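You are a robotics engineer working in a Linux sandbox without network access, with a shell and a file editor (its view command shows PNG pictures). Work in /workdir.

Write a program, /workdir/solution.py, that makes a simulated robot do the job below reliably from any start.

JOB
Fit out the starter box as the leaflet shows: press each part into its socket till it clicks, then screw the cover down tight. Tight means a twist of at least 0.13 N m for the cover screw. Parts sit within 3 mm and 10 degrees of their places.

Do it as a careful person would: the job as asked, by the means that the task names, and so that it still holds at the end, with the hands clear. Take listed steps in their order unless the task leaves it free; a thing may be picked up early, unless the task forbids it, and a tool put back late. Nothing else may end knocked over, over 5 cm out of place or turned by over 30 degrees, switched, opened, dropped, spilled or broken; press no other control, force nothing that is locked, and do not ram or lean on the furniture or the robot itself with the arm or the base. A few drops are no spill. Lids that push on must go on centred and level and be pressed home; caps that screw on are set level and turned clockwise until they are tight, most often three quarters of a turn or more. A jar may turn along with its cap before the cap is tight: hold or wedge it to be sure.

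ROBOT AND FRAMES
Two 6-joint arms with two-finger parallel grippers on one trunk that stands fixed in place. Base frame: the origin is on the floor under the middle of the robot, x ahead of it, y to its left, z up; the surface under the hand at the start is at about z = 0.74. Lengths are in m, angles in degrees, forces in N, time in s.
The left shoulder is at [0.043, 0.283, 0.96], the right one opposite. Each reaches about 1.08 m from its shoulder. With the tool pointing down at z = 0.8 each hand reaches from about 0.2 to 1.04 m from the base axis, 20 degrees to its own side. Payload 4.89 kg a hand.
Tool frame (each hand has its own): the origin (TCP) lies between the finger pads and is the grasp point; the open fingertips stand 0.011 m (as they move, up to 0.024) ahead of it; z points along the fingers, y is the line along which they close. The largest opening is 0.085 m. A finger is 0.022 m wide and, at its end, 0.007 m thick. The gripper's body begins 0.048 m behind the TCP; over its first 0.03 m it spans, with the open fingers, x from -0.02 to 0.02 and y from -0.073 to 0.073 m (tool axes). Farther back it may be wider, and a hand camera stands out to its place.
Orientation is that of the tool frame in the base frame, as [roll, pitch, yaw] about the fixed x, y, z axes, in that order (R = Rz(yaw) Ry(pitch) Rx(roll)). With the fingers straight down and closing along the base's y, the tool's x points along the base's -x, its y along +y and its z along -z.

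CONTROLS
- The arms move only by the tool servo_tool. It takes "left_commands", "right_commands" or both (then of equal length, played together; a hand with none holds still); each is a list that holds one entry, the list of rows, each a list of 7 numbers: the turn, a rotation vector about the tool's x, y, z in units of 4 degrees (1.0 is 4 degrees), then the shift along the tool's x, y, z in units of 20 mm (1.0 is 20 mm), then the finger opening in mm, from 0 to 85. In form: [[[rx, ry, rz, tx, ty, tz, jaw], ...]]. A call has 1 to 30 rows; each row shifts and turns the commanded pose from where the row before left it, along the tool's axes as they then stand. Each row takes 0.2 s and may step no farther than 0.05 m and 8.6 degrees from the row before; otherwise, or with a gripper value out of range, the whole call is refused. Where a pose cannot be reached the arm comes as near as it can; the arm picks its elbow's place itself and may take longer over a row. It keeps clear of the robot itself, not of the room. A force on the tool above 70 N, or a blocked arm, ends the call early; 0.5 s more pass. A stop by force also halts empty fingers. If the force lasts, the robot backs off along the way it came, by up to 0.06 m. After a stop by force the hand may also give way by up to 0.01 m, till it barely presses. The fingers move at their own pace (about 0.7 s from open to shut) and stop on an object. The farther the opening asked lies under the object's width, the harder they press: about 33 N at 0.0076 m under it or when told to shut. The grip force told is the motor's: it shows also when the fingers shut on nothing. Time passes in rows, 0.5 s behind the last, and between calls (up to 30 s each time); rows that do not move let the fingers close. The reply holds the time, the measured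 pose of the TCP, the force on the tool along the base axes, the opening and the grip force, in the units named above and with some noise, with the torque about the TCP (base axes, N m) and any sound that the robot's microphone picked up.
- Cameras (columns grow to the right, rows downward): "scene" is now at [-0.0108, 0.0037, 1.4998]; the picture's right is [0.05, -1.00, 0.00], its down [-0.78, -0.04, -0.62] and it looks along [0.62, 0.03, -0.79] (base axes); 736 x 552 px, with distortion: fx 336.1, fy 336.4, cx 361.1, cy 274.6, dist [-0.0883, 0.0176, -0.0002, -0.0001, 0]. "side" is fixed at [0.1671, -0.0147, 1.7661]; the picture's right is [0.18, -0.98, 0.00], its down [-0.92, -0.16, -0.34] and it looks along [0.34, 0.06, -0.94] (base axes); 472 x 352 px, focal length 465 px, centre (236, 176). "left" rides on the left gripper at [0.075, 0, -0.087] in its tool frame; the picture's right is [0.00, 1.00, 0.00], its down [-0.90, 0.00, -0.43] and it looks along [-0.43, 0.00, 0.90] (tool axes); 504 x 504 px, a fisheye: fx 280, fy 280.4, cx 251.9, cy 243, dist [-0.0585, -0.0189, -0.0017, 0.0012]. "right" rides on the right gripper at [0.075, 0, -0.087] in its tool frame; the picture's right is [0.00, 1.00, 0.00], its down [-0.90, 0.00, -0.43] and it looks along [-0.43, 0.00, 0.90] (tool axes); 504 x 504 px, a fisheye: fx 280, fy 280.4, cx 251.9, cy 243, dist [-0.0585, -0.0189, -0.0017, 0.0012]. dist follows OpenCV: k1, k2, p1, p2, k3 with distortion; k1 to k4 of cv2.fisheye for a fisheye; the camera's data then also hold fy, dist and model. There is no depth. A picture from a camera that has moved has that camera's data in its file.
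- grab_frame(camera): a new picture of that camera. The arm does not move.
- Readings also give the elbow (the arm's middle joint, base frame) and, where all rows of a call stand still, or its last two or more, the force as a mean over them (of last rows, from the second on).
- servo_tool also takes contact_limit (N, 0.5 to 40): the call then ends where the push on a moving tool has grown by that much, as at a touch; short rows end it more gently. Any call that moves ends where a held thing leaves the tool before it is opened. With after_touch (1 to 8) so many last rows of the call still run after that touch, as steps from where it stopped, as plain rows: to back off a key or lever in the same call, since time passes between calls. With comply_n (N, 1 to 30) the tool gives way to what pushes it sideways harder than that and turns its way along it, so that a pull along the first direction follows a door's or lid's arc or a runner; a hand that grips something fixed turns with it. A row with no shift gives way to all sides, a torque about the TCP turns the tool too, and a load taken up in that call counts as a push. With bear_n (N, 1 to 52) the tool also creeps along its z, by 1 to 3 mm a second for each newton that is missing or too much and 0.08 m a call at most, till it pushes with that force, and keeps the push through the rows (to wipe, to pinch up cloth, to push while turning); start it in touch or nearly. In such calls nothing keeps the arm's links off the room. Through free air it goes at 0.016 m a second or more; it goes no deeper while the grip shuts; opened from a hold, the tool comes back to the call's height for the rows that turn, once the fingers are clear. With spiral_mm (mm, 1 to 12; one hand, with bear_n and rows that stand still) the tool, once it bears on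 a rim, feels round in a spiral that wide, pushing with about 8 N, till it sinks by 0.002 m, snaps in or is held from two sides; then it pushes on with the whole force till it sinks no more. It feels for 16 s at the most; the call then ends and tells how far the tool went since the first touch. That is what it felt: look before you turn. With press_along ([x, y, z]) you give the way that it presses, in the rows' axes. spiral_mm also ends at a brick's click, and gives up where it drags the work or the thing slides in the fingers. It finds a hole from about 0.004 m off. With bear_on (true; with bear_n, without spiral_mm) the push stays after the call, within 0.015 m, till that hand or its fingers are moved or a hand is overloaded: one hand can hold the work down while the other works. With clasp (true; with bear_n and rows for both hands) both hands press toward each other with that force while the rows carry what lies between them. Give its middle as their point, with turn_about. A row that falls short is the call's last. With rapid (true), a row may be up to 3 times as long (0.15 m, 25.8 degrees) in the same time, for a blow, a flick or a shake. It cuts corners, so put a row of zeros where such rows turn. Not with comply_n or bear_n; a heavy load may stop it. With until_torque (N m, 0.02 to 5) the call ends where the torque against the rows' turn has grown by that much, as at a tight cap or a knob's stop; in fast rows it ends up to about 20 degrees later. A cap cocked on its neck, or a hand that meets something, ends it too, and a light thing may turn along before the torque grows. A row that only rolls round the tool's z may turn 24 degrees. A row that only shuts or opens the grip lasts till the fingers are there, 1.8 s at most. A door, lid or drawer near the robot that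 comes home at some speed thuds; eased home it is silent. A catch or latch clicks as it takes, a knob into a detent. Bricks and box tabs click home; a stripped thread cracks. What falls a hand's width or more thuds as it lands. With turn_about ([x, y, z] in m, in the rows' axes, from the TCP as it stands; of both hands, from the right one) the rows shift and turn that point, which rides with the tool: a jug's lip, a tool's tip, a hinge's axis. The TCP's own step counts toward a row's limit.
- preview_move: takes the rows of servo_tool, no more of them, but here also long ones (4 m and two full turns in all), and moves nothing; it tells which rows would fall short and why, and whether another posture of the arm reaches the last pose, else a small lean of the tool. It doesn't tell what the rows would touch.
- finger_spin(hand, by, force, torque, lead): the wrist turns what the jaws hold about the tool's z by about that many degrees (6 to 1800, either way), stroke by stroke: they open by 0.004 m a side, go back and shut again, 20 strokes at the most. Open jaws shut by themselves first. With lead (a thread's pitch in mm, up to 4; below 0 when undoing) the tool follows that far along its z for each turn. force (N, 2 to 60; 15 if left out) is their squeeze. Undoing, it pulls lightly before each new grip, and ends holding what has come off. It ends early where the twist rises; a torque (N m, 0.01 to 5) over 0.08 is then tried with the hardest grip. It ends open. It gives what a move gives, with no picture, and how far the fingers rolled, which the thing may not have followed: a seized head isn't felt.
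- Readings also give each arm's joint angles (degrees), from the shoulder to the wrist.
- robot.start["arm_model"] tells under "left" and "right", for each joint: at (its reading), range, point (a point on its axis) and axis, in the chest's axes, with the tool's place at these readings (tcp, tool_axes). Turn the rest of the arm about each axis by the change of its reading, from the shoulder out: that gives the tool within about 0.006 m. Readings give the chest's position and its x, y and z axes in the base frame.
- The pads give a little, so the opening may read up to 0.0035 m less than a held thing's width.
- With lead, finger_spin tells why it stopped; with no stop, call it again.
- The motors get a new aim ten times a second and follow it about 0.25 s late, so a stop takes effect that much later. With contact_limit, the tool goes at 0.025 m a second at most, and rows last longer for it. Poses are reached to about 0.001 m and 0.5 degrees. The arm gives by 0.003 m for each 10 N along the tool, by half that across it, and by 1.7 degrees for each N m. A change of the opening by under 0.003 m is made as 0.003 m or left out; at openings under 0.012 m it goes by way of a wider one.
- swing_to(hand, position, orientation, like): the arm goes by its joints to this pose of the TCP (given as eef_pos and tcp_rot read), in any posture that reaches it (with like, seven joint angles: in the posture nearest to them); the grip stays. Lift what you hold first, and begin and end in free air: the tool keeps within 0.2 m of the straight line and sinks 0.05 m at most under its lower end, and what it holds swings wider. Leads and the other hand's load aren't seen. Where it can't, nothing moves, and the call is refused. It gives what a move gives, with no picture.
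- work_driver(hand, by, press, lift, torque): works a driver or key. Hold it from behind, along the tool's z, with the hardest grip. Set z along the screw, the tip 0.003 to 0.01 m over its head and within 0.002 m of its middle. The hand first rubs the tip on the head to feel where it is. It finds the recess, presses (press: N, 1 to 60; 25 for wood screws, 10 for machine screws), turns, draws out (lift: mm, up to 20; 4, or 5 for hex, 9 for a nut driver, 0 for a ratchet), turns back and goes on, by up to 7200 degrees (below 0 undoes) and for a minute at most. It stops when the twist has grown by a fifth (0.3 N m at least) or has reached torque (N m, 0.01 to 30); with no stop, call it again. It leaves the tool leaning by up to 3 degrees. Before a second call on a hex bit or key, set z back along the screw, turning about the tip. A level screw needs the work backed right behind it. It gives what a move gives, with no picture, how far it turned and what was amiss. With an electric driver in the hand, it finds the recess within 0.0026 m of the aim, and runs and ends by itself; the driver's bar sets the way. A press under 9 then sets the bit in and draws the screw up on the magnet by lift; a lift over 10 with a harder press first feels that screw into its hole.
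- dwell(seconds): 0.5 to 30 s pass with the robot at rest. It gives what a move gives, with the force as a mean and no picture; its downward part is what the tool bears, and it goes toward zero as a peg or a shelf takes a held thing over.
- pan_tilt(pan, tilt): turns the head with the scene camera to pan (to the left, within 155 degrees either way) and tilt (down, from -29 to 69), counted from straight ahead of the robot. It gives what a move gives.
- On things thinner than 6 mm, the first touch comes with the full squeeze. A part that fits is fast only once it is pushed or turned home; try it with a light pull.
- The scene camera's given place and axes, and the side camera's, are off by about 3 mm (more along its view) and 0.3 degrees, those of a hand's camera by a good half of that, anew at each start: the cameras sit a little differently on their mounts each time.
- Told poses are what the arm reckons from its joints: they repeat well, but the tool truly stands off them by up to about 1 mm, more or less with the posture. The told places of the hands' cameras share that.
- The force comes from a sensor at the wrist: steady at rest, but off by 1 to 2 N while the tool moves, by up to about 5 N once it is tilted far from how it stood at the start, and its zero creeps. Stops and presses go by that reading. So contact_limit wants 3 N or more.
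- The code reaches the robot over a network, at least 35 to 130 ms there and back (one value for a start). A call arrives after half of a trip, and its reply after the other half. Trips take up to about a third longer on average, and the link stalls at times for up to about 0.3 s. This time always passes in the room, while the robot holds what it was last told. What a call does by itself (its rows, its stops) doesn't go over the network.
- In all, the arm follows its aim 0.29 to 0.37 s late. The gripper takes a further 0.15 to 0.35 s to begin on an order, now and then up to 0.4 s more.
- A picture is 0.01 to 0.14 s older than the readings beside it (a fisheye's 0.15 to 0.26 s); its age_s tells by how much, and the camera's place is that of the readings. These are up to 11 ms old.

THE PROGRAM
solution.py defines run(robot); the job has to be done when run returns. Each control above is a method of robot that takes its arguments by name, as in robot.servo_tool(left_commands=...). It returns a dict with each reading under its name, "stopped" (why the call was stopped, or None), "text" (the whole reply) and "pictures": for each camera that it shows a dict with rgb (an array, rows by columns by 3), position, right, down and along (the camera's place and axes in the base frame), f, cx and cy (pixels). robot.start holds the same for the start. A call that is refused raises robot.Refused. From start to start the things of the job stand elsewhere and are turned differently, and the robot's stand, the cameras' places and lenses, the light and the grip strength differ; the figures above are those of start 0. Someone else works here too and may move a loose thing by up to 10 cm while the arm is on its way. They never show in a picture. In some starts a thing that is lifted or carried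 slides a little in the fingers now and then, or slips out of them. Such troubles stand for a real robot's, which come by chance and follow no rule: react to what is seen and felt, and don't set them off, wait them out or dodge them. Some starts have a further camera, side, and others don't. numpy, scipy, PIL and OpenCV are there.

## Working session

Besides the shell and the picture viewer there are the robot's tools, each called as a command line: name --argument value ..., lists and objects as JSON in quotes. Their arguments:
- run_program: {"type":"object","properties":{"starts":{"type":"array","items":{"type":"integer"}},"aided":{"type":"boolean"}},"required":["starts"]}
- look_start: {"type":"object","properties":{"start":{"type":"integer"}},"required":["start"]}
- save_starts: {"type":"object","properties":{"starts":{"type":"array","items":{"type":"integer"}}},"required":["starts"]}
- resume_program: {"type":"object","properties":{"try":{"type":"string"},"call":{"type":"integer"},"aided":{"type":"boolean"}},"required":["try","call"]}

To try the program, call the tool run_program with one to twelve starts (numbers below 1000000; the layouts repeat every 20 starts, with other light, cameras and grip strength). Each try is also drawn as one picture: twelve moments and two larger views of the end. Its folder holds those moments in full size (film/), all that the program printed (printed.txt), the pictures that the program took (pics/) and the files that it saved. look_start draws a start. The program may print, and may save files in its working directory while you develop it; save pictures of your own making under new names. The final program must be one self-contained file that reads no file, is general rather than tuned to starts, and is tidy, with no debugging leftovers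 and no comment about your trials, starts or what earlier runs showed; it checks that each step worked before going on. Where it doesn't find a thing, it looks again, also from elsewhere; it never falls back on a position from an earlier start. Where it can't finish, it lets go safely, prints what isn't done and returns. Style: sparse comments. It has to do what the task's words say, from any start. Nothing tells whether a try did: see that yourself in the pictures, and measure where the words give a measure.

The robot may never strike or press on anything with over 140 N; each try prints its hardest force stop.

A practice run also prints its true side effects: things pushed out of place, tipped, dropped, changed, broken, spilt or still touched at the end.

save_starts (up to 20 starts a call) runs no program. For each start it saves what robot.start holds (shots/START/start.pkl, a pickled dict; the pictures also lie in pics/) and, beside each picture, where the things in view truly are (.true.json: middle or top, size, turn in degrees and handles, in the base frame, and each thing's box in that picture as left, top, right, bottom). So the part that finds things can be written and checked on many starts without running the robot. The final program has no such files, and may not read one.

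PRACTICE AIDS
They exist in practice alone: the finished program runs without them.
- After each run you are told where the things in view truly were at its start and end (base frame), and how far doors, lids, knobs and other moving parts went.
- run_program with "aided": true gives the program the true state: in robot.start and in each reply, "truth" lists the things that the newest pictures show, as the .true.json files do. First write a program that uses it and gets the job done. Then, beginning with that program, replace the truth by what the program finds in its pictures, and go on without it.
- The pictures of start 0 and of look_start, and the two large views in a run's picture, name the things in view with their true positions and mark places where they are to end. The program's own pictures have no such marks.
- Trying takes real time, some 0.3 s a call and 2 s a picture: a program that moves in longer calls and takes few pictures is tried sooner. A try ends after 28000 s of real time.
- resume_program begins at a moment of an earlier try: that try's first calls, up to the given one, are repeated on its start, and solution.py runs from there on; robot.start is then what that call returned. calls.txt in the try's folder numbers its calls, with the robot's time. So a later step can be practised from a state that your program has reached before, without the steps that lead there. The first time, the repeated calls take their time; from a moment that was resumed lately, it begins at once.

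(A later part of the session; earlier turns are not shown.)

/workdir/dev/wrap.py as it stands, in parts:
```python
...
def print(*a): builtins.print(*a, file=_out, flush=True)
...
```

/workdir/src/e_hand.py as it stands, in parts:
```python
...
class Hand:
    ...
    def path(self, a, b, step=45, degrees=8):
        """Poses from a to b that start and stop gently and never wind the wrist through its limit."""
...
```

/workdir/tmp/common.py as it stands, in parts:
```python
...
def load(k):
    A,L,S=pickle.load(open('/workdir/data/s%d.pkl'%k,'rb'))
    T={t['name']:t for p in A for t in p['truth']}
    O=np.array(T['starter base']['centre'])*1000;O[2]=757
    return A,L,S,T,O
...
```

View /workdir/runs/036_start107/film.png

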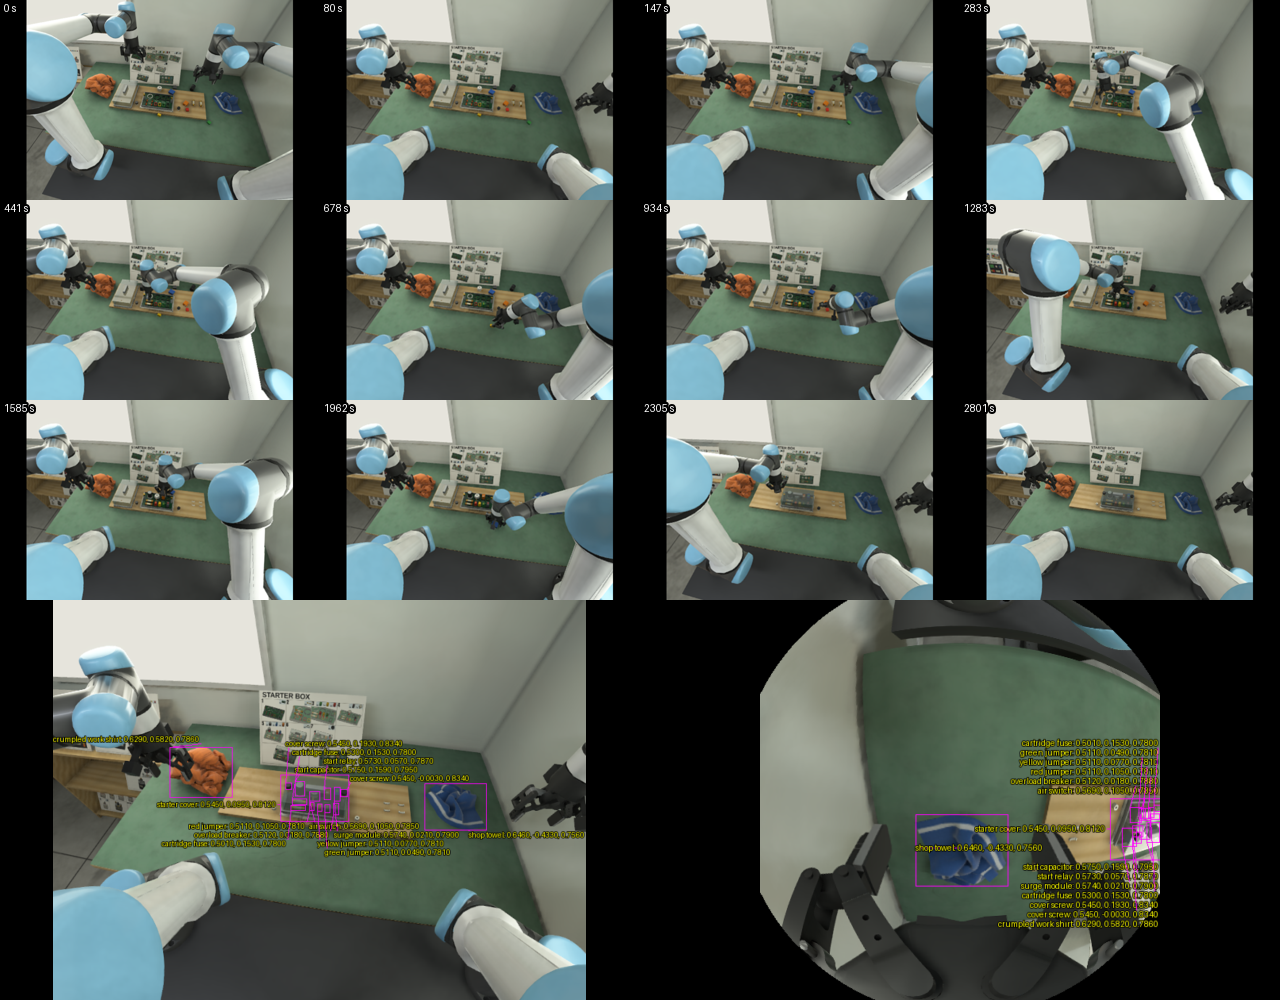

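```bash
cd /workdir; ls runs/036_start107 runs/036_start107/film | head -40; tail -30 runs/036_start107/calls.txt | cut -c1-220
```

```text
runs/036_start107:
calls.txt
film
film.png
pics
printed.txt
solution.py

runs/036_start107/film:
00_0s.png
01_80s.png
02_147s.png
03_283s.png
04_441s.png
05_678s.png
06_934s.png
07_1283s.png
08_1585s.png
09_1962s.png
10_2305s.png
11_2801s.png
942 2577.2 s servo_tool
943 2578.8 s servo_tool
944 2581.8 s servo_tool
945 2581.9 s grab_frame
946 2583.8 s servo_tool
947 2585.2 s servo_tool
948 2586.5 s servo_tool
949 2587.9 s servo_tool
950 2589.3 s servo_tool
951 2592.2 s servo_tool
952 2597.3 s servo_tool
953 2663.1 s finger_spin
954 2725.8 s finger_spin
955 2759.7 s finger_spin
956 2761.7 s servo_tool
957 2763.0 s servo_tool
958 2765.0 s servo_tool
959 2766.4 s servo_tool
960 2767.7 s servo_tool
961 2769.5 s servo_tool
962 2776.3 s servo_tool
963 2778.0 s servo_tool
964 2778.2 s grab_frame
965 2783.1 s servo_tool
966 2783.2 s grab_frame
967 2788.0 s servo_tool
968 2788.1 s grab_frame
969 2792.9 s servo_tool
970 2793.0 s grab_frame
971 2800.8 s servo_tool
```

run_program --starts '[111,112,113,114,115]'

```text
start 111: the program ran to its end; ended at 2154 s after 749 calls; force stops 0; side effects: none; picture: runs/037_start111/film.png
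truly, at the start (base frame, m): starter cover middle [0.57, 0.29, 0.798], turned 0.0 degrees; start capacitor middle [0.666, -0.046, 0.774], turned -167.0 degrees; air switch middle [0.642, -0.11, 0.771], turned 17.0 degrees; start relay middle [0.685, -0.252, 0.768], turned 19.0 degrees; surge module middle [0.665, 0.046, 0.766], turned 122.0 degrees; overload breaker middle [0.636, -0.187, 0.765], turned -173.0 degrees; red jumper middle [0.436, -0.231, 0.747], turned 105.0 degrees; yellow jumper middle [0.413, -0.125, 0.747], turned 61.0 degrees; green jumper middle [0.515, -0.315, 0.752], turned -104.0 degrees; cartridge fuse middle [0.57, -0.217, 0.768], turned 0.0 degrees; cartridge fuse middle [0.57, -0.271, 0.768], turned 0.0 degrees; cover screw middle [0.498, 0.192, 0.772], turned -90.0 degrees; cover screw middle [0.498, -0.11, 0.772], turned -90.0 degrees; starter base middle [0.545, 0.045, 0.793], turned -90.0 degrees; shop towel middle [0.646, -0.482, 0.756], its own corners [[0.672, -0.504, 0.741], [0.706, -0.415, 0.772], [0.666, -0.375, 0.741], [0.547, -0.589, 0.741]], 27% lying open; starter kit board middle [0.57, 0.045, 0.755], turned -90.0 degrees
truly, at the end (base frame, m): starter cover middle [0.545, 0.045, 0.812], turned 90.0 degrees; start capacitor middle [0.575, 0.108, 0.795], turned -24.0 degrees; air switch middle [0.568, 0.055, 0.784], turned -91.0 degrees; start relay middle [0.573, 0.007, 0.787], turned -90.0 degrees; surge module middle [0.575, -0.029, 0.79], turned 90.0 degrees; overload breaker middle [0.512, -0.032, 0.788], turned -90.0 degrees; red jumper middle [0.511, 0.055, 0.781], turned -90.0 degrees; yellow jumper middle [0.511, 0.027, 0.781], turned 90.0 degrees; green jumper middle [0.511, -0.001, 0.781], turned 90.0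 degrees; cartridge fuse middle [0.501, 0.103, 0.78], turned 90.0 degrees; cartridge fuse middle [0.53, 0.103, 0.78], turned 90.0 degrees; cover screw middle [0.545, 0.143, 0.834], turned -150.0 degrees; cover screw middle [0.545, -0.053, 0.834], turned -73.0 degrees; crumpled work shirt middle [0.629, 0.532, 0.786], its own corners (two of the hem, then the upper outer ends) [[0.586, 0.434, 0.742], [0.604, 0.465, 0.741], [0.668, 0.435, 0.771], [0.654, 0.436, 0.744]], the middle of its top edge [0.65, 0.59, 0.819], 13% lying open; shop towel middle [0.646, -0.482, 0.756], its own corners [[0.672, -0.504, 0.741], [0.706, -0.415, 0.772], [0.666, -0.375, 0.741], [0.547, -0.589, 0.741]], 27% lying open
All parts are in and the cover is screwed down.

start 112: the program ran to its end; ended at 2099 s after 709 calls; force stops 0; side effects: none; picture: runs/037_start112/film.png
truly, at the start (base frame, m): starter cover middle [0.57, 0.19, 0.798], turned 0.0 degrees; start capacitor middle [0.64, -0.215, 0.783], turned -90.0 degrees; air switch middle [0.662, -0.292, 0.771], turned -92.0 degrees; start relay middle [0.712, -0.339, 0.751], turned -170.0 degrees; surge module middle [0.722, -0.4, 0.749], turned -118.0 degrees; overload breaker middle [0.564, -0.289, 0.765], turned -171.0 degrees; red jumper middle [0.476, -0.288, 0.764], turned 106.0 degrees; yellow jumper middle [0.409, -0.173, 0.747], turned -139.0 degrees; green jumper middle [0.4, -0.309, 0.747], turned 137.0 degrees; cartridge fuse middle [0.57, -0.317, 0.768], turned 0.0 degrees; cartridge fuse middle [0.57, -0.371, 0.768], turned 0.0 degrees; cover screw middle [0.498, 0.092, 0.772], turned -90.0 degrees; cover screw middle [0.498, -0.21, 0.772], turned -90.0 degrees; starter base middle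 [0.545, -0.055, 0.793], turned -90.0 degrees; starter kit board middle [0.57, -0.055, 0.755], turned -90.0 degrees; starter box leaflet middle [0.847, -0.043, 0.873], turned -86.0 degrees
truly, at the end (base frame, m): starter cover middle [0.545, -0.056, 0.812], turned 90.0 degrees; start capacitor middle [0.575, 0.009, 0.795], turned 24.0 degrees; air switch middle [0.568, -0.045, 0.783], turned -90.0 degrees; start relay middle [0.573, -0.093, 0.787], turned -90.0 degrees; surge module middle [0.575, -0.13, 0.79], turned -90.0 degrees; overload breaker middle [0.512, -0.132, 0.788], turned -89.0 degrees; red jumper middle [0.511, -0.045, 0.781], turned 90.0 degrees; yellow jumper middle [0.511, -0.073, 0.781], turned 90.0 degrees; green jumper middle [0.511, -0.101, 0.781], turned 90.0 degrees; cartridge fuse middle [0.501, 0.003, 0.78], turned 90.0 degrees; cartridge fuse middle [0.53, 0.003, 0.78], turned -90.0 degrees; cover screw middle [0.545, 0.043, 0.834], turned -165.0 degrees; cover screw middle [0.545, -0.153, 0.834], turned -32.0 degrees; crumpled work shirt middle [0.629, 0.432, 0.786], its own corners (two of the hem, then the upper outer ends) [[0.586, 0.334, 0.742], [0.605, 0.365, 0.741], [0.668, 0.335, 0.771], [0.654, 0.336, 0.744]], the middle of its top edge [0.65, 0.49, 0.819], 13% lying open; shop towel middle [0.646, -0.582, 0.756], its own corners [[0.672, -0.604, 0.741], [0.706, -0.515, 0.772], [0.666, -0.475, 0.741], [0.548, -0.689, 0.741]], 27% lying open
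All parts are in and the cover is screwed down.

start 113: the program ran to its end; ended at 2531 s after 846 calls; force stops 0; side effects: none; picture: runs/037_start113/film.png
truly, at the start (base frame, m): starter cover middle [0.67, 0.34, 0.798], turned 0.0 degrees; start capacitor middle [0.658, -0.111, 0.774], turned 8.0 degrees; air switch middle [0.807, -0.18, 0.762], turned -104.0 degrees; start relay middle [0.779, -0.306, 0.751], turned 108.0 degrees; surge module middle [0.748, 0.038, 0.766], turned -108.0 degrees; overload breaker middle [0.755, -0.015, 0.765], turned 170.0 degrees; red jumper middle [0.518, -0.058, 0.747], turned -78.0 degrees; yellow jumper middle [0.529, -0.15, 0.752], turned 178.0 degrees; green jumper middle [0.508, -0.16, 0.747], turned 7.0 degrees; cartridge fuse middle [0.67, -0.167, 0.768], turned 0.0 degrees; cartridge fuse middle [0.67, -0.221, 0.768], turned 0.0 degrees; cover screw middle [0.598, 0.242, 0.772], turned -90.0 degrees; cover screw middle [0.598, -0.06, 0.772], turned -90.0 degrees; starter base middle [0.645, 0.095, 0.793], turned -90.0 degrees; starter kit board middle [0.67, 0.095, 0.755], turned -90.0 degrees; shop towel middle [0.746, -0.433, 0.756], its own corners [[0.772, -0.454, 0.741], [0.806, -0.366, 0.772], [0.766, -0.325, 0.741], [0.647, -0.539, 0.741]], 27% lying open
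truly, at the end (base frame, m): starter cover middle [0.646, 0.095, 0.812], turned -90.0 degrees; start capacitor middle [0.675, 0.158, 0.795], turned 129.0 degrees; air switch middle [0.669, 0.105, 0.784], turned -90.0 degrees; start relay middle [0.673, 0.057, 0.787], turned -90.0 degrees; surge module middle [0.675, 0.021, 0.79], turned -91.0 degrees; overload breaker middle [0.612, 0.018, 0.788], turned -90.0 degrees; red jumper middle [0.611, 0.105, 0.781], turned 90.0 degrees; yellow jumper middle [0.611, 0.077, 0.781], turned 90.0 degrees; green jumper middle [0.611, 0.049, 0.781], turned 90.0 degrees; cartridge fuse middle [0.601, 0.153, 0.78], turned -90.0 degrees; cartridge fuse middle [0.63, 0.153, 0.78], turned -90.0 degrees; cover screw middle [0.645, 0.193, 0.834], turned -125.0 degrees; cover screw middle [0.645, -0.003, 0.834], turned 150.0 degrees
red jumper: it slipped out of the fingers
All parts are in and the cover is screwed down.

start 114: the program ran to its end; ended at 2352 s after 783 calls; force stops 0; side effects: none; picture: runs/037_start114/film.png
truly, at the start (base frame, m): starter cover middle [0.62, 0.24, 0.798], turned 0.0 degrees; start capacitor middle [0.762, -0.251, 0.766], turned 4.0 degrees; air switch middle [0.608, -0.172, 0.771], turned 94.0 degrees; start relay middle [0.691, -0.382, 0.751], turned 2.0 degrees; surge module middle [0.764, -0.299, 0.756], turned 11.0 degrees; overload breaker middle [0.627, -0.381, 0.748], turned 110.0 degrees; red jumper middle [0.521, -0.345, 0.764], turned -113.0 degrees; yellow jumper middle [0.5, -0.307, 0.764], turned 179.0 degrees; green jumper middle [0.529, -0.21, 0.764], turned 169.0 degrees; cartridge fuse middle [0.62, -0.267, 0.768], turned 0.0 degrees;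 cartridge fuse middle [0.62, -0.321, 0.768], turned 0.0 degrees; cover screw middle [0.548, 0.142, 0.772], turned -90.0 degrees; cover screw middle [0.548, -0.16, 0.772], turned -90.0 degrees; starter base middle [0.595, -0.005, 0.793], turned -90.0 degrees; starter kit board middle [0.62, -0.005, 0.755], turned -90.0 degrees; shop towel middle [0.696, -0.533, 0.756], its own corners [[0.722, -0.554, 0.741], [0.756, -0.466, 0.772], [0.716, -0.425, 0.741], [0.597, -0.639, 0.741]], 27% lying open
truly, at the end (base frame, m): starter cover middle [0.595, -0.005, 0.812], turned 90.0 degrees; start capacitor middle [0.625, 0.059, 0.795], turned 9.0 degrees; air switch middle [0.618, 0.005, 0.783], turned -90.0 degrees; start relay middle [0.623, -0.043, 0.787], turned -90.0 degrees; surge module middle [0.625, -0.079, 0.79], turned 90.0 degrees; overload breaker middle [0.562, -0.082, 0.788], turned -90.0 degrees; red jumper middle [0.561, 0.005, 0.781], turned -90.0 degrees; yellow jumper middle [0.561, -0.023, 0.781], turned 90.0 degrees; green jumper middle [0.561, -0.051, 0.781], turned -90.0 degrees; cartridge fuse middle [0.551, 0.053, 0.78], turned -90.0 degrees; cartridge fuse middle [0.58, 0.053, 0.78], turned -90.0 degrees; cover screw middle [0.595, 0.093, 0.834], turned -21.0 degrees; cover screw middle [0.595, -0.103, 0.834], turned -178.0 degrees; crumpled work shirt middle [0.679, 0.482, 0.786], its own corners (two of the hem, then the upper outer ends) [[0.636, 0.383, 0.742], [0.655, 0.415, 0.741], [0.719, 0.385, 0.771], [0.705, 0.386, 0.744]], the middle of its top edge [0.7, 0.54, 0.819], 13% lying open
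All parts are in and the cover is screwed down.

start 115: the program ran to its end; ended at 2349 s after 809 calls; force stops 0; side effects: none; picture: runs/037_start115/film.png
truly, at the start (base frame, m): starter cover middle [0.62, 0.24, 0.798], turned 0.0 degrees; start capacitor middle [0.688, -0.237, 0.774], turned -166.0 degrees; air switch middle [0.655, -0.392, 0.755], turned 89.0 degrees; start relay middle [0.682, -0.289, 0.768], turned -76.0 degrees; surge module middle [0.754, -0.348, 0.758], turned -3.0 degrees; overload breaker middle [0.701, -0.109, 0.765], turned 156.0 degrees; red jumper middle [0.456, -0.35, 0.747], turned -41.0 degrees; yellow jumper middle [0.486, -0.26, 0.747], turned 101.0 degrees; green jumper middle [0.56, -0.203, 0.764], turned -82.0 degrees; cartridge fuse middle [0.62, -0.267, 0.768], turned 0.0 degrees; cartridge fuse middle [0.62, -0.321, 0.768], turned 0.0 degrees; cover screw middle [0.548, 0.142, 0.772], turned -90.0 degrees; cover screw middle [0.548, -0.16, 0.772], turned -90.0 degrees; starter base middle [0.595, -0.005, 0.793], turned -90.0 degrees; starter kit board middle [0.62, -0.005, 0.755], turned -90.0 degrees; shop towel middle [0.696, -0.533, 0.756], its own corners [[0.722, -0.554, 0.741], [0.756, -0.466, 0.772], [0.716, -0.425, 0.741], [0.597, -0.639, 0.741]], 27% lying open
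truly, at the end (base frame, m): starter cover middle [0.595, -0.004, 0.812], turned -90.0 degrees; start capacitor middle [0.625, 0.059, 0.795], turned -117.0 degrees; air switch middle [0.619, 0.005, 0.783], turned -91.0 degrees; start relay middle [0.623, -0.043, 0.787], turned -90.0 degrees; surge module middle [0.625, -0.079, 0.79], turned 90.0 degrees; overload breaker middle [0.562, -0.082, 0.788], turned 90.0 degrees; red jumper middle [0.561, 0.005, 0.781], turned -90.0 degrees; yellow jumper middle [0.561, -0.023, 0.781], turned 90.0 degrees; green jumper middle [0.561, -0.051, 0.781], turned -90.0 degrees; cartridge fuse middle [0.551, 0.053, 0.78], turned -90.0 degrees; cartridge fuse middle [0.58, 0.053, 0.78], turned -90.0 degrees; cover screw middle [0.595, 0.093, 0.834], turned 88.0 degrees; cover screw middle [0.595, -0.103, 0.834], turned 174.0 degrees; crumpled work shirt middle [0.679, 0.482, 0.786], its own corners (two of the hem, then the upper outer ends) [[0.636, 0.383, 0.742], [0.655, 0.415, 0.741], [0.719, 0.385, 0.771], [0.705, 0.386, 0.744]], the middle of its top edge [0.7, 0.54, 0.819], 13% lying open
green jumper: it has been moved
All parts are in and the cover is screwed down.
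```

```bash
cd /workdir && cat > tmp/ends.py <<'E'
import glob, cv2, numpy as np, os
rows=[]
for d in sorted(glob.glob('runs/03[67]_start*')):
    ps=sorted(glob.glob(d+'/pics/*.png'), key=lambda p:int(os.path.basename(p).split('_')[0]))
    im=cv2.imread(ps[-2]); im=cv2.resize(im[20:330,60:444],None,fx=1,fy=1)
    cv2.putText(im,d.split('start')[1],(5,22),0,0.8,(0,255,255),2); rows.append(im)
rows+= [rows[0]*0]*(12-len(rows))
cv2.imwrite('tmp/a.png',np.vstack([np.hstack(rows[i:i+4]) for i in range(0,12,4)]))
E
python tmp/ends.py
cat > tmp/air.py <<'E'
import glob, pickle, numpy as np
np.set_printoptions(precision=1,suppress=True,linewidth=200)
for d in sorted(glob.glob('runs/03[345]_start*')):
    pics,ev,st=pickle.load(open(d+'/log.pkl','rb'))
    last={}
    for p in pics:
        for t in p['truth'] or []: last[t['name']]=t
    b=np.array(last['starter base']['centre'])*1000
    a=last['air switch']
    print(d, np.array(a['centre'])*1000-b*[1,1,0], a.get('tilt'), a.get('turn'), {k:v for k,v in a.items() if k in('size',)})
print(a)
E
python tmp/air.py
```

```text
runs/033_start29 [ 24.  10. 784.] 1 None {'size': [0.04, 0.053, 0.029]}
runs/033_start30 [ 24.  10. 784.] 1 None {'size': [0.04, 0.053, 0.029]}
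runs/033_start31 [ 25.  10. 784.] 1 None {'size': [0.04, 0.053, 0.029]}
runs/033_start32 [ 24.  10. 784.] 1 None {'size': [0.04, 0.053, 0.029]}
runs/033_start35 [ 24.  11. 784.] 0 None {'size': [0.04, 0.053, 0.029]}
runs/034_start36 [ 24.  10. 784.] 1 None {'size': [0.04, 0.053, 0.029]}
runs/034_start37 [ 24.  10. 784.] 0 None {'size': [0.04, 0.053, 0.029]}
runs/034_start38 [ 24.  10. 784.] 2 None {'size': [0.04, 0.053, 0.029]}
runs/034_start39 [ 24.  10. 784.] 2 None {'size': [0.04, 0.053, 0.029]}
runs/034_start40 [ 24.  10. 783.] 0 None {'size': [0.04, 0.053, 0.029]}
runs/035_start41 [ 24.  10. 783.] 0 None {'size': [0.04, 0.053, 0.029]}
runs/035_start42 [ 24.  10. 783.] 0 None {'size': [0.04, 0.053, 0.029]}
runs/035_start43 [ 24.  10. 784.] 2 None {'size': [0.04, 0.053, 0.029]}
runs/035_start44 [ 24.   9. 784.] 2 None {'size': [0.04, 0.053, 0.029]}
runs/035_start45 [ 24.  10. 783.] 0 None {'size': [0.04, 0.053, 0.029]}
{'name': 'air switch', 'centre': [0.619, 0.005, 0.783], 'size': [0.04, 0.053, 0.029], 'yaw': -91.0, 'tilt': 0, 'foot_top_z': [0.769, 0.798]}
```

View /workdir/tmp/a.png

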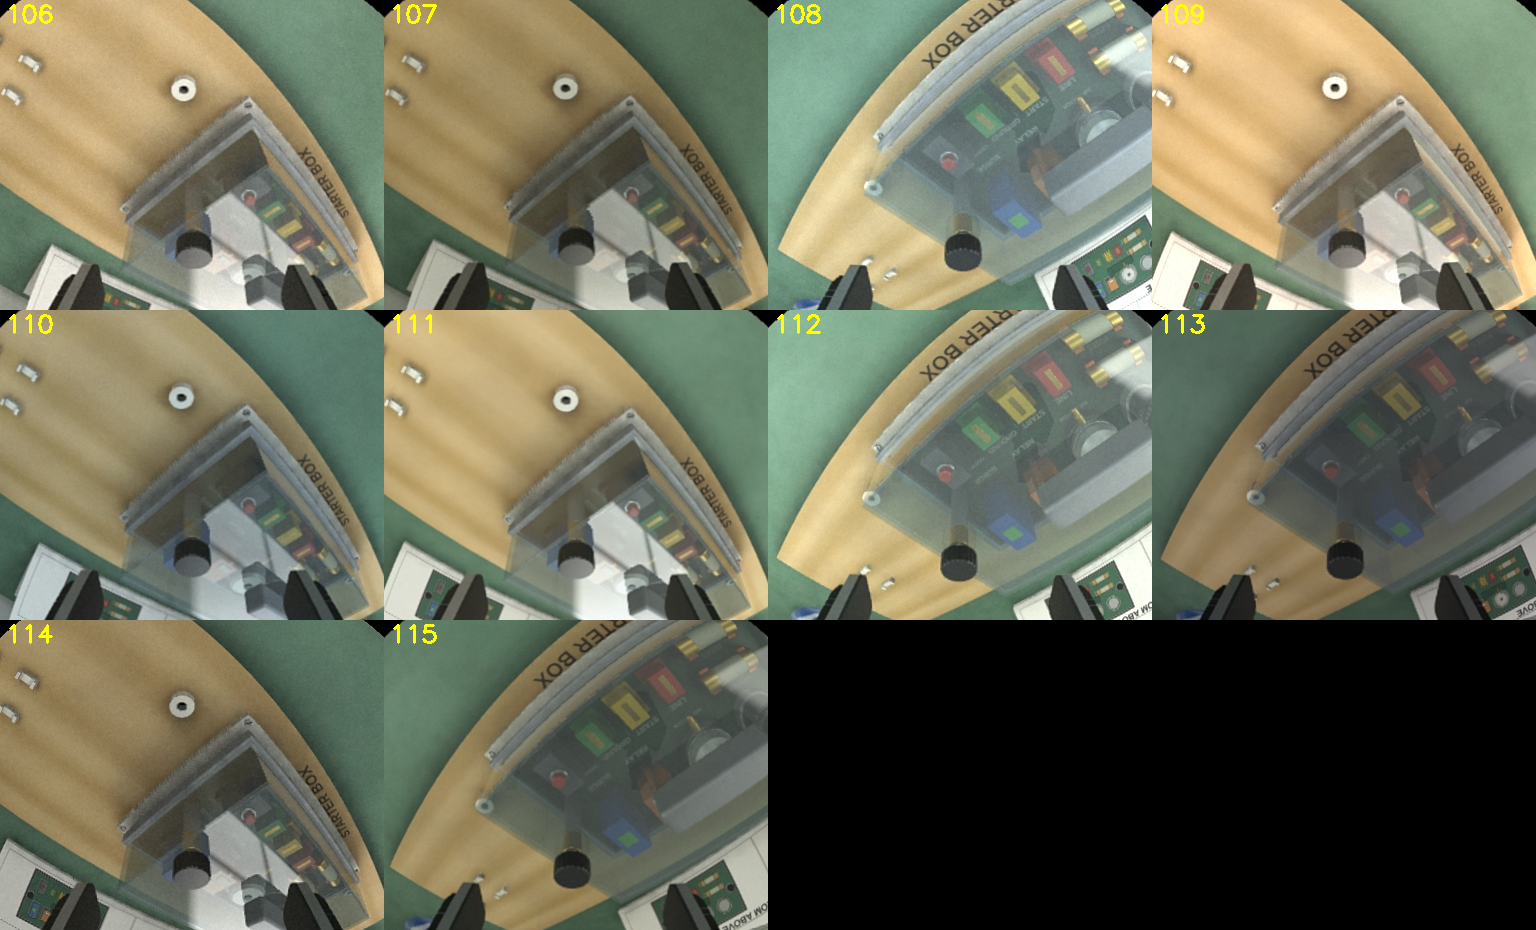

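run_program --starts '[116,117,118,119,120]'

```text
start 116: the program ran to its end; ended at 2192 s after 734 calls; force stops 0; side effects: none; picture: runs/038_start116/film.png
truly, at the start (base frame, m): starter cover middle [0.57, 0.29, 0.798], turned 0.0 degrees; start capacitor middle [0.646, -0.148, 0.774], turned 175.0 degrees; air switch middle [0.716, -0.257, 0.755], turned -27.0 degrees; start relay middle [0.712, -0.327, 0.751], turned 45.0 degrees; surge module middle [0.636, -0.09, 0.766], turned 45.0 degrees; overload breaker middle [0.565, -0.34, 0.748], turned -66.0 degrees; red jumper middle [0.49, -0.238, 0.764], turned 18.0 degrees; yellow jumper middle [0.408, -0.149, 0.747], turned -57.0 degrees; green jumper middle [0.426, -0.04, 0.747], turned 91.0 degrees; cartridge fuse middle [0.57, -0.217, 0.768], turned 0.0 degrees; cartridge fuse middle [0.57, -0.271, 0.768], turned 0.0 degrees; cover screw middle [0.498, 0.192, 0.772], turned -90.0 degrees; cover screw middle [0.498, -0.11, 0.772], turned -90.0 degrees; shop towel middle [0.646, -0.482, 0.756], its own corners [[0.672, -0.504, 0.741], [0.706, -0.415, 0.772], [0.666, -0.375, 0.741], [0.547, -0.589, 0.741]], 27% lying open; starter base middle [0.545, 0.045, 0.793], turned -90.0 degrees; starter kit board middle [0.57, 0.045, 0.755], turned -90.0 degrees
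truly, at the end (base frame, m): starter cover middle [0.545, 0.045, 0.812], turned -90.0 degrees; start capacitor middle [0.575, 0.11, 0.795], turned 60.0 degrees; air switch middle [0.569, 0.055, 0.784], turned -91.0 degrees; start relay middle [0.574, 0.008, 0.787], turned -90.0 degrees; surge module middle [0.575, -0.028, 0.79], turned -90.0 degrees; overload breaker middle [0.512, -0.031, 0.788], turned 89.0 degrees; red jumper middle [0.511, 0.056, 0.781], turned -90.0 degrees; yellow jumper middle [0.511, 0.028, 0.781], turned 90.0 degrees; green jumper middle [0.511, 0.0, 0.781], turned 90.0 degrees; cartridge fuse middle [0.501, 0.104, 0.78], turned -90.0 degrees; cartridge fuse middle [0.53, 0.104, 0.78], turned -90.0 degrees; cover screw middle [0.545, 0.144, 0.834], turned -150.0 degrees; cover screw middle [0.545, -0.052, 0.834], turned -143.0 degrees; crumpled work shirt middle [0.629, 0.532, 0.786], its own corners (two of the hem, then the upper outer ends) [[0.586, 0.434, 0.742], [0.604, 0.465, 0.741], [0.668, 0.435, 0.771], [0.654, 0.436, 0.744]], the middle of its top edge [0.65, 0.59, 0.819], 13% lying open; shop towel middle [0.646, -0.482, 0.756], its own corners [[0.672, -0.504, 0.741], [0.706, -0.415, 0.772], [0.666, -0.375, 0.741], [0.547, -0.589, 0.741]], 27% lying open
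All parts are in and the cover is screwed down.

start 117: the program ran to its end; ended at 2169 s after 721 calls; force stops 0; side effects: none; picture: runs/038_start117/film.png
truly, at the start (base frame, m): starter cover middle [0.62, 0.24, 0.798], turned 0.0 degrees; start capacitor middle [0.713, -0.024, 0.774], turned -113.0 degrees; air switch middle [0.606, -0.165, 0.771], turned -53.0 degrees; start relay middle [0.793, -0.31, 0.751], turned -150.0 degrees; surge module middle [0.668, -0.388, 0.749], turned 44.0 degrees; overload breaker middle [0.668, -0.148, 0.765], turned 170.0 degrees; red jumper middle [0.467, -0.341, 0.747], turned 121.0 degrees; yellow jumper middle [0.456, -0.116, 0.747], turned -169.0 degrees; green jumper middle [0.477, -0.225, 0.747], turned 32.0 degrees; cartridge fuse middle [0.62, -0.267, 0.768], turned 0.0 degrees; cartridge fuse middle [0.62, -0.321, 0.768], turned 0.0 degrees; cover screw middle [0.548, 0.142, 0.772], turned -90.0 degrees; cover screw middle [0.548, -0.16, 0.772], turned -90.0 degrees; starter base middle [0.595, -0.005, 0.793], turned -90.0 degrees; shop towel middle [0.696, -0.532, 0.756], its own corners [[0.722, -0.554, 0.741], [0.756, -0.465, 0.772], [0.716, -0.425, 0.741], [0.598, -0.639, 0.741]], 27% lying open; starter kit board middle [0.62, -0.005, 0.755], turned -90.0 degrees
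truly, at the end (base frame, m): starter cover middle [0.595, -0.005, 0.812], turned 90.0 degrees; start capacitor middle [0.625, 0.059, 0.795], turned -61.0 degrees; air switch middle [0.619, 0.005, 0.784], turned -90.0 degrees; start relay middle [0.623, -0.043, 0.788], turned -89.0 degrees; surge module middle [0.625, -0.079, 0.79], turned -90.0 degrees; overload breaker middle [0.562, -0.082, 0.788], turned 90.0 degrees; red jumper middle [0.561, 0.005, 0.781], turned -90.0 degrees; yellow jumper middle [0.561, -0.023, 0.781], turned 91.0 degrees; green jumper middle [0.561, -0.051, 0.781], turned 90.0 degrees; cartridge fuse middle [0.551, 0.053, 0.78], turned -90.0 degrees; cartridge fuse middle [0.58, 0.053, 0.78], turned 90.0 degrees; cover screw middle [0.595, 0.093, 0.834], turned 147.0 degrees; cover screw middle [0.595, -0.103, 0.834], turned -72.0 degrees; crumpled work shirt middle [0.679, 0.482, 0.786], its own corners (two of the hem, then the upper outer ends) [[0.636, 0.384, 0.742], [0.654, 0.415, 0.741], [0.718, 0.385, 0.771], [0.704, 0.386, 0.744]], the middle of its top edge [0.7, 0.54, 0.819], 13% lying open
All parts are in and the cover is screwed down.

start 118: the program ran to its end; ended at 2346 s after 803 calls; force stops 0; side effects: none; picture: runs/038_start118/film.png
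truly, at the start (base frame, m): starter cover middle [0.561, 0.199, 0.798], turned 0.0 degrees; start capacitor middle [0.661, -0.154, 0.774], turned 138.0 degrees; air switch middle [0.667, -0.293, 0.771], turned 0.0 degrees; start relay middle [0.591, -0.45, 0.751], turned -74.0 degrees; surge module middle [0.734, -0.393, 0.749], turned -142.0 degrees; overload breaker middle [0.604, -0.215, 0.765], turned -178.0 degrees; red jumper middle [0.451, -0.267, 0.764], turned 171.0 degrees; yellow jumper middle [0.434, -0.116, 0.747], turned 107.0 degrees; green jumper middle [0.423, -0.199, 0.747], turned 7.0 degrees; cartridge fuse middle [0.57, -0.317, 0.768], turned 0.0 degrees; cartridge fuse middle [0.57, -0.371, 0.768], turned 0.0 degrees; cover screw middle [0.498, 0.092, 0.772], turned -90.0 degrees; cover screw middle [0.498, -0.21, 0.772], turned -90.0 degrees; starter base middle [0.545, -0.055, 0.793], turned -90.0 degrees; starter kit board middle [0.57, -0.055, 0.755], turned -90.0 degrees; starter box leaflet middle [0.826, -0.074, 0.873], turned -88.0 degrees
truly, at the end (base frame, m): starter cover middle [0.545, -0.056, 0.812], turned -90.0 degrees; start capacitor middle [0.575, 0.009, 0.795], turned 107.0 degrees; air switch middle [0.569, -0.045, 0.784], turned -91.0 degrees; start relay middle [0.573, -0.094, 0.788], turned -90.0 degrees; surge module middle [0.575, -0.128, 0.79], turned 90.0 degrees; overload breaker middle [0.512, -0.132, 0.788], turned -90.0 degrees; red jumper middle [0.511, -0.045, 0.781], turned 89.0 degrees; yellow jumper middle [0.511, -0.073, 0.781], turned -91.0 degrees; green jumper middle [0.511, -0.101, 0.781], turned 90.0 degrees; cartridge fuse middle [0.501, 0.003, 0.78], turned 90.0 degrees; cartridge fuse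 middle [0.53, 0.003, 0.78], turned -90.0 degrees; cover screw middle [0.545, 0.043, 0.834], turned -30.0 degrees; cover screw middle [0.545, -0.153, 0.834], turned -85.0 degrees; crumpled work shirt middle [0.629, 0.432, 0.786], its own corners (two of the hem, then the upper outer ends) [[0.586, 0.334, 0.742], [0.605, 0.365, 0.741], [0.668, 0.335, 0.771], [0.654, 0.336, 0.744]], the middle of its top edge [0.65, 0.49, 0.819], 13% lying open; shop towel middle [0.646, -0.582, 0.756], its own corners [[0.672, -0.604, 0.741], [0.706, -0.515, 0.772], [0.666, -0.475, 0.741], [0.548, -0.689, 0.741]], 27% lying open
breaker: it slipped out of the fingers
air switch: it slipped out of the fingers
All parts are in and the cover is screwed down.

start 119: the program ran to its end; ended at 2251 s after 776 calls; force stops 0; side effects: none; picture: runs/038_start119/film.png
truly, at the start (base frame, m): starter cover middle [0.62, 0.39, 0.798], turned 0.0 degrees; start capacitor middle [0.718, 0.173, 0.774], turned 122.0 degrees; air switch middle [0.713, -0.109, 0.771], turned -71.0 degrees; start relay middle [0.723, -0.199, 0.768], turned -99.0 degrees; surge module middle [0.697, -0.029, 0.766], turned 73.0 degrees; overload breaker middle [0.648, -0.075, 0.765], turned -179.0 degrees; red jumper middle [0.49, 0.075, 0.756], turned 180.0 degrees; yellow jumper middle [0.459, -0.036, 0.747], turned -137.0 degrees; green jumper middle [0.474, 0.006, 0.752], turned -173.0 degrees; cartridge fuse middle [0.62, -0.117, 0.768], turned 0.0 degrees; cartridge fuse middle [0.62, -0.171, 0.768], turned 0.0 degrees; cover screw middle [0.548, 0.292, 0.772], turned -90.0 degrees; cover screw middle [0.548, -0.01, 0.772], turned -90.0 degrees; starter box leaflet middle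 [0.875, 0.207, 0.873], turned -95.0 degrees; starter base middle [0.595, 0.145, 0.793], turned -90.0 degrees; crumpled work shirt middle [0.679, 0.632, 0.786], its own corners (two of the hem, then the upper outer ends) [[0.636, 0.533, 0.742], [0.655, 0.565, 0.741], [0.719, 0.535, 0.771], [0.705, 0.536, 0.744]], the middle of its top edge [0.7, 0.69, 0.819], 13% lying open
truly, at the end (base frame, m): starter cover middle [0.595, 0.145, 0.812], turned -90.0 degrees; start capacitor middle [0.624, 0.208, 0.795], turned -56.0 degrees; air switch middle [0.619, 0.155, 0.783], turned -91.0 degrees; start relay middle [0.623, 0.107, 0.787], turned -90.0 degrees; surge module middle [0.625, 0.071, 0.79], turned 89.0 degrees; overload breaker middle [0.562, 0.068, 0.788], turned 90.0 degrees; red jumper middle [0.561, 0.155, 0.781], turned 90.0 degrees; yellow jumper middle [0.561, 0.127, 0.781], turned -90.0 degrees; green jumper middle [0.561, 0.099, 0.781], turned -90.0 degrees; cartridge fuse middle [0.551, 0.203, 0.78], turned -89.0 degrees; cartridge fuse middle [0.58, 0.203, 0.78], turned -90.0 degrees; cover screw middle [0.595, 0.243, 0.834], turned -139.0 degrees; cover screw middle [0.595, 0.047, 0.834], turned 149.0 degrees
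All parts are in and the cover is screwed down.

start 120: the program ran to its end; ended at 3383 s after 1109 calls; force stops 0; side effects: none; picture: runs/038_start120/film.png
truly, at the start (base frame, m): starter cover middle [0.575, 0.332, 0.798], turned 4.0 degrees; start capacitor middle [0.633, -0.34, 0.757], turned 133.0 degrees; air switch middle [0.735, -0.24, 0.758], turned 168.0 degrees; start relay middle [0.677, -0.068, 0.768], turned 10.0 degrees; surge module middle [0.678, 0.003, 0.766], turned -91.0 degrees; overload breaker middle [0.708, -0.314, 0.748], turned 43.0 degrees; red jumper middle [0.514, -0.236, 0.764], turned 153.0 degrees; yellow jumper middle [0.411, -0.202, 0.747], turned -102.0 degrees; green jumper middle [0.458, -0.206, 0.764], turned 127.0 degrees; cartridge fuse middle [0.57, -0.217, 0.768], turned 0.0 degrees; cartridge fuse middle [0.57, -0.271, 0.768], turned 0.0 degrees; cover screw middle [0.498, 0.192, 0.772], turned -90.0 degrees; cover screw middle [0.498, -0.11, 0.772], turned -90.0 degrees; shop towel middle [0.646, -0.482, 0.756], its own corners [[0.672, -0.504, 0.741], [0.706, -0.415, 0.772], [0.666, -0.375, 0.741], [0.547, -0.589, 0.741]], 27% lying open; starter base middle [0.545, 0.045, 0.793], turned -90.0 degrees; starter kit board middle [0.57, 0.045, 0.755], turned -90.0 degrees
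truly, at the end (base frame, m): starter cover middle [0.545, 0.045, 0.812], turned -90.0 degrees; start capacitor middle [0.575, 0.109, 0.795], turned 0.0 degrees; air switch middle [0.569, 0.055, 0.784], turned -90.0 degrees; start relay middle [0.573, 0.007, 0.787], turned -90.0 degrees; surge module middle [0.575, -0.029, 0.79], turned 90.0 degrees; overload breaker middle [0.512, -0.032, 0.788], turned 90.0 degrees; red jumper middle [0.511, 0.055, 0.781], turned 89.0 degrees; yellow jumper middle [0.511, 0.027, 0.781], turned 90.0 degrees; green jumper middle [0.511, -0.001, 0.781], turned 90.0 degrees; cartridge fuse middle [0.501, 0.103, 0.78], turned 90.0 degrees; cartridge fuse middle [0.53, 0.103, 0.78], turned 90.0 degrees; cover screw middle [0.545, 0.143, 0.834], turned -30.0 degrees; cover screw middle [0.545, -0.053, 0.834], turned -54.0 degrees; crumpled work shirt middle [0.629, 0.532, 0.786], its own corners (two of the hem, then the upper outer ends) [[0.586, 0.434, 0.742], [0.604, 0.465, 0.741], [0.668, 0.435, 0.771], [0.654, 0.436, 0.744]], the middle of its top edge [0.65, 0.59, 0.819], 13% lying open; shop towel middle [0.646, -0.482, 0.756], its own corners [[0.672, -0.504, 0.741], [0.706, -0.415, 0.772], [0.666, -0.375, 0.741], [0.547, -0.589, 0.741]], 27% lying open
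air switch: it slipped out of the fingers
surge module: it slipped out of the fingers
surge module: it slipped out of the fingers
All parts are in and the cover is screwed down.
```

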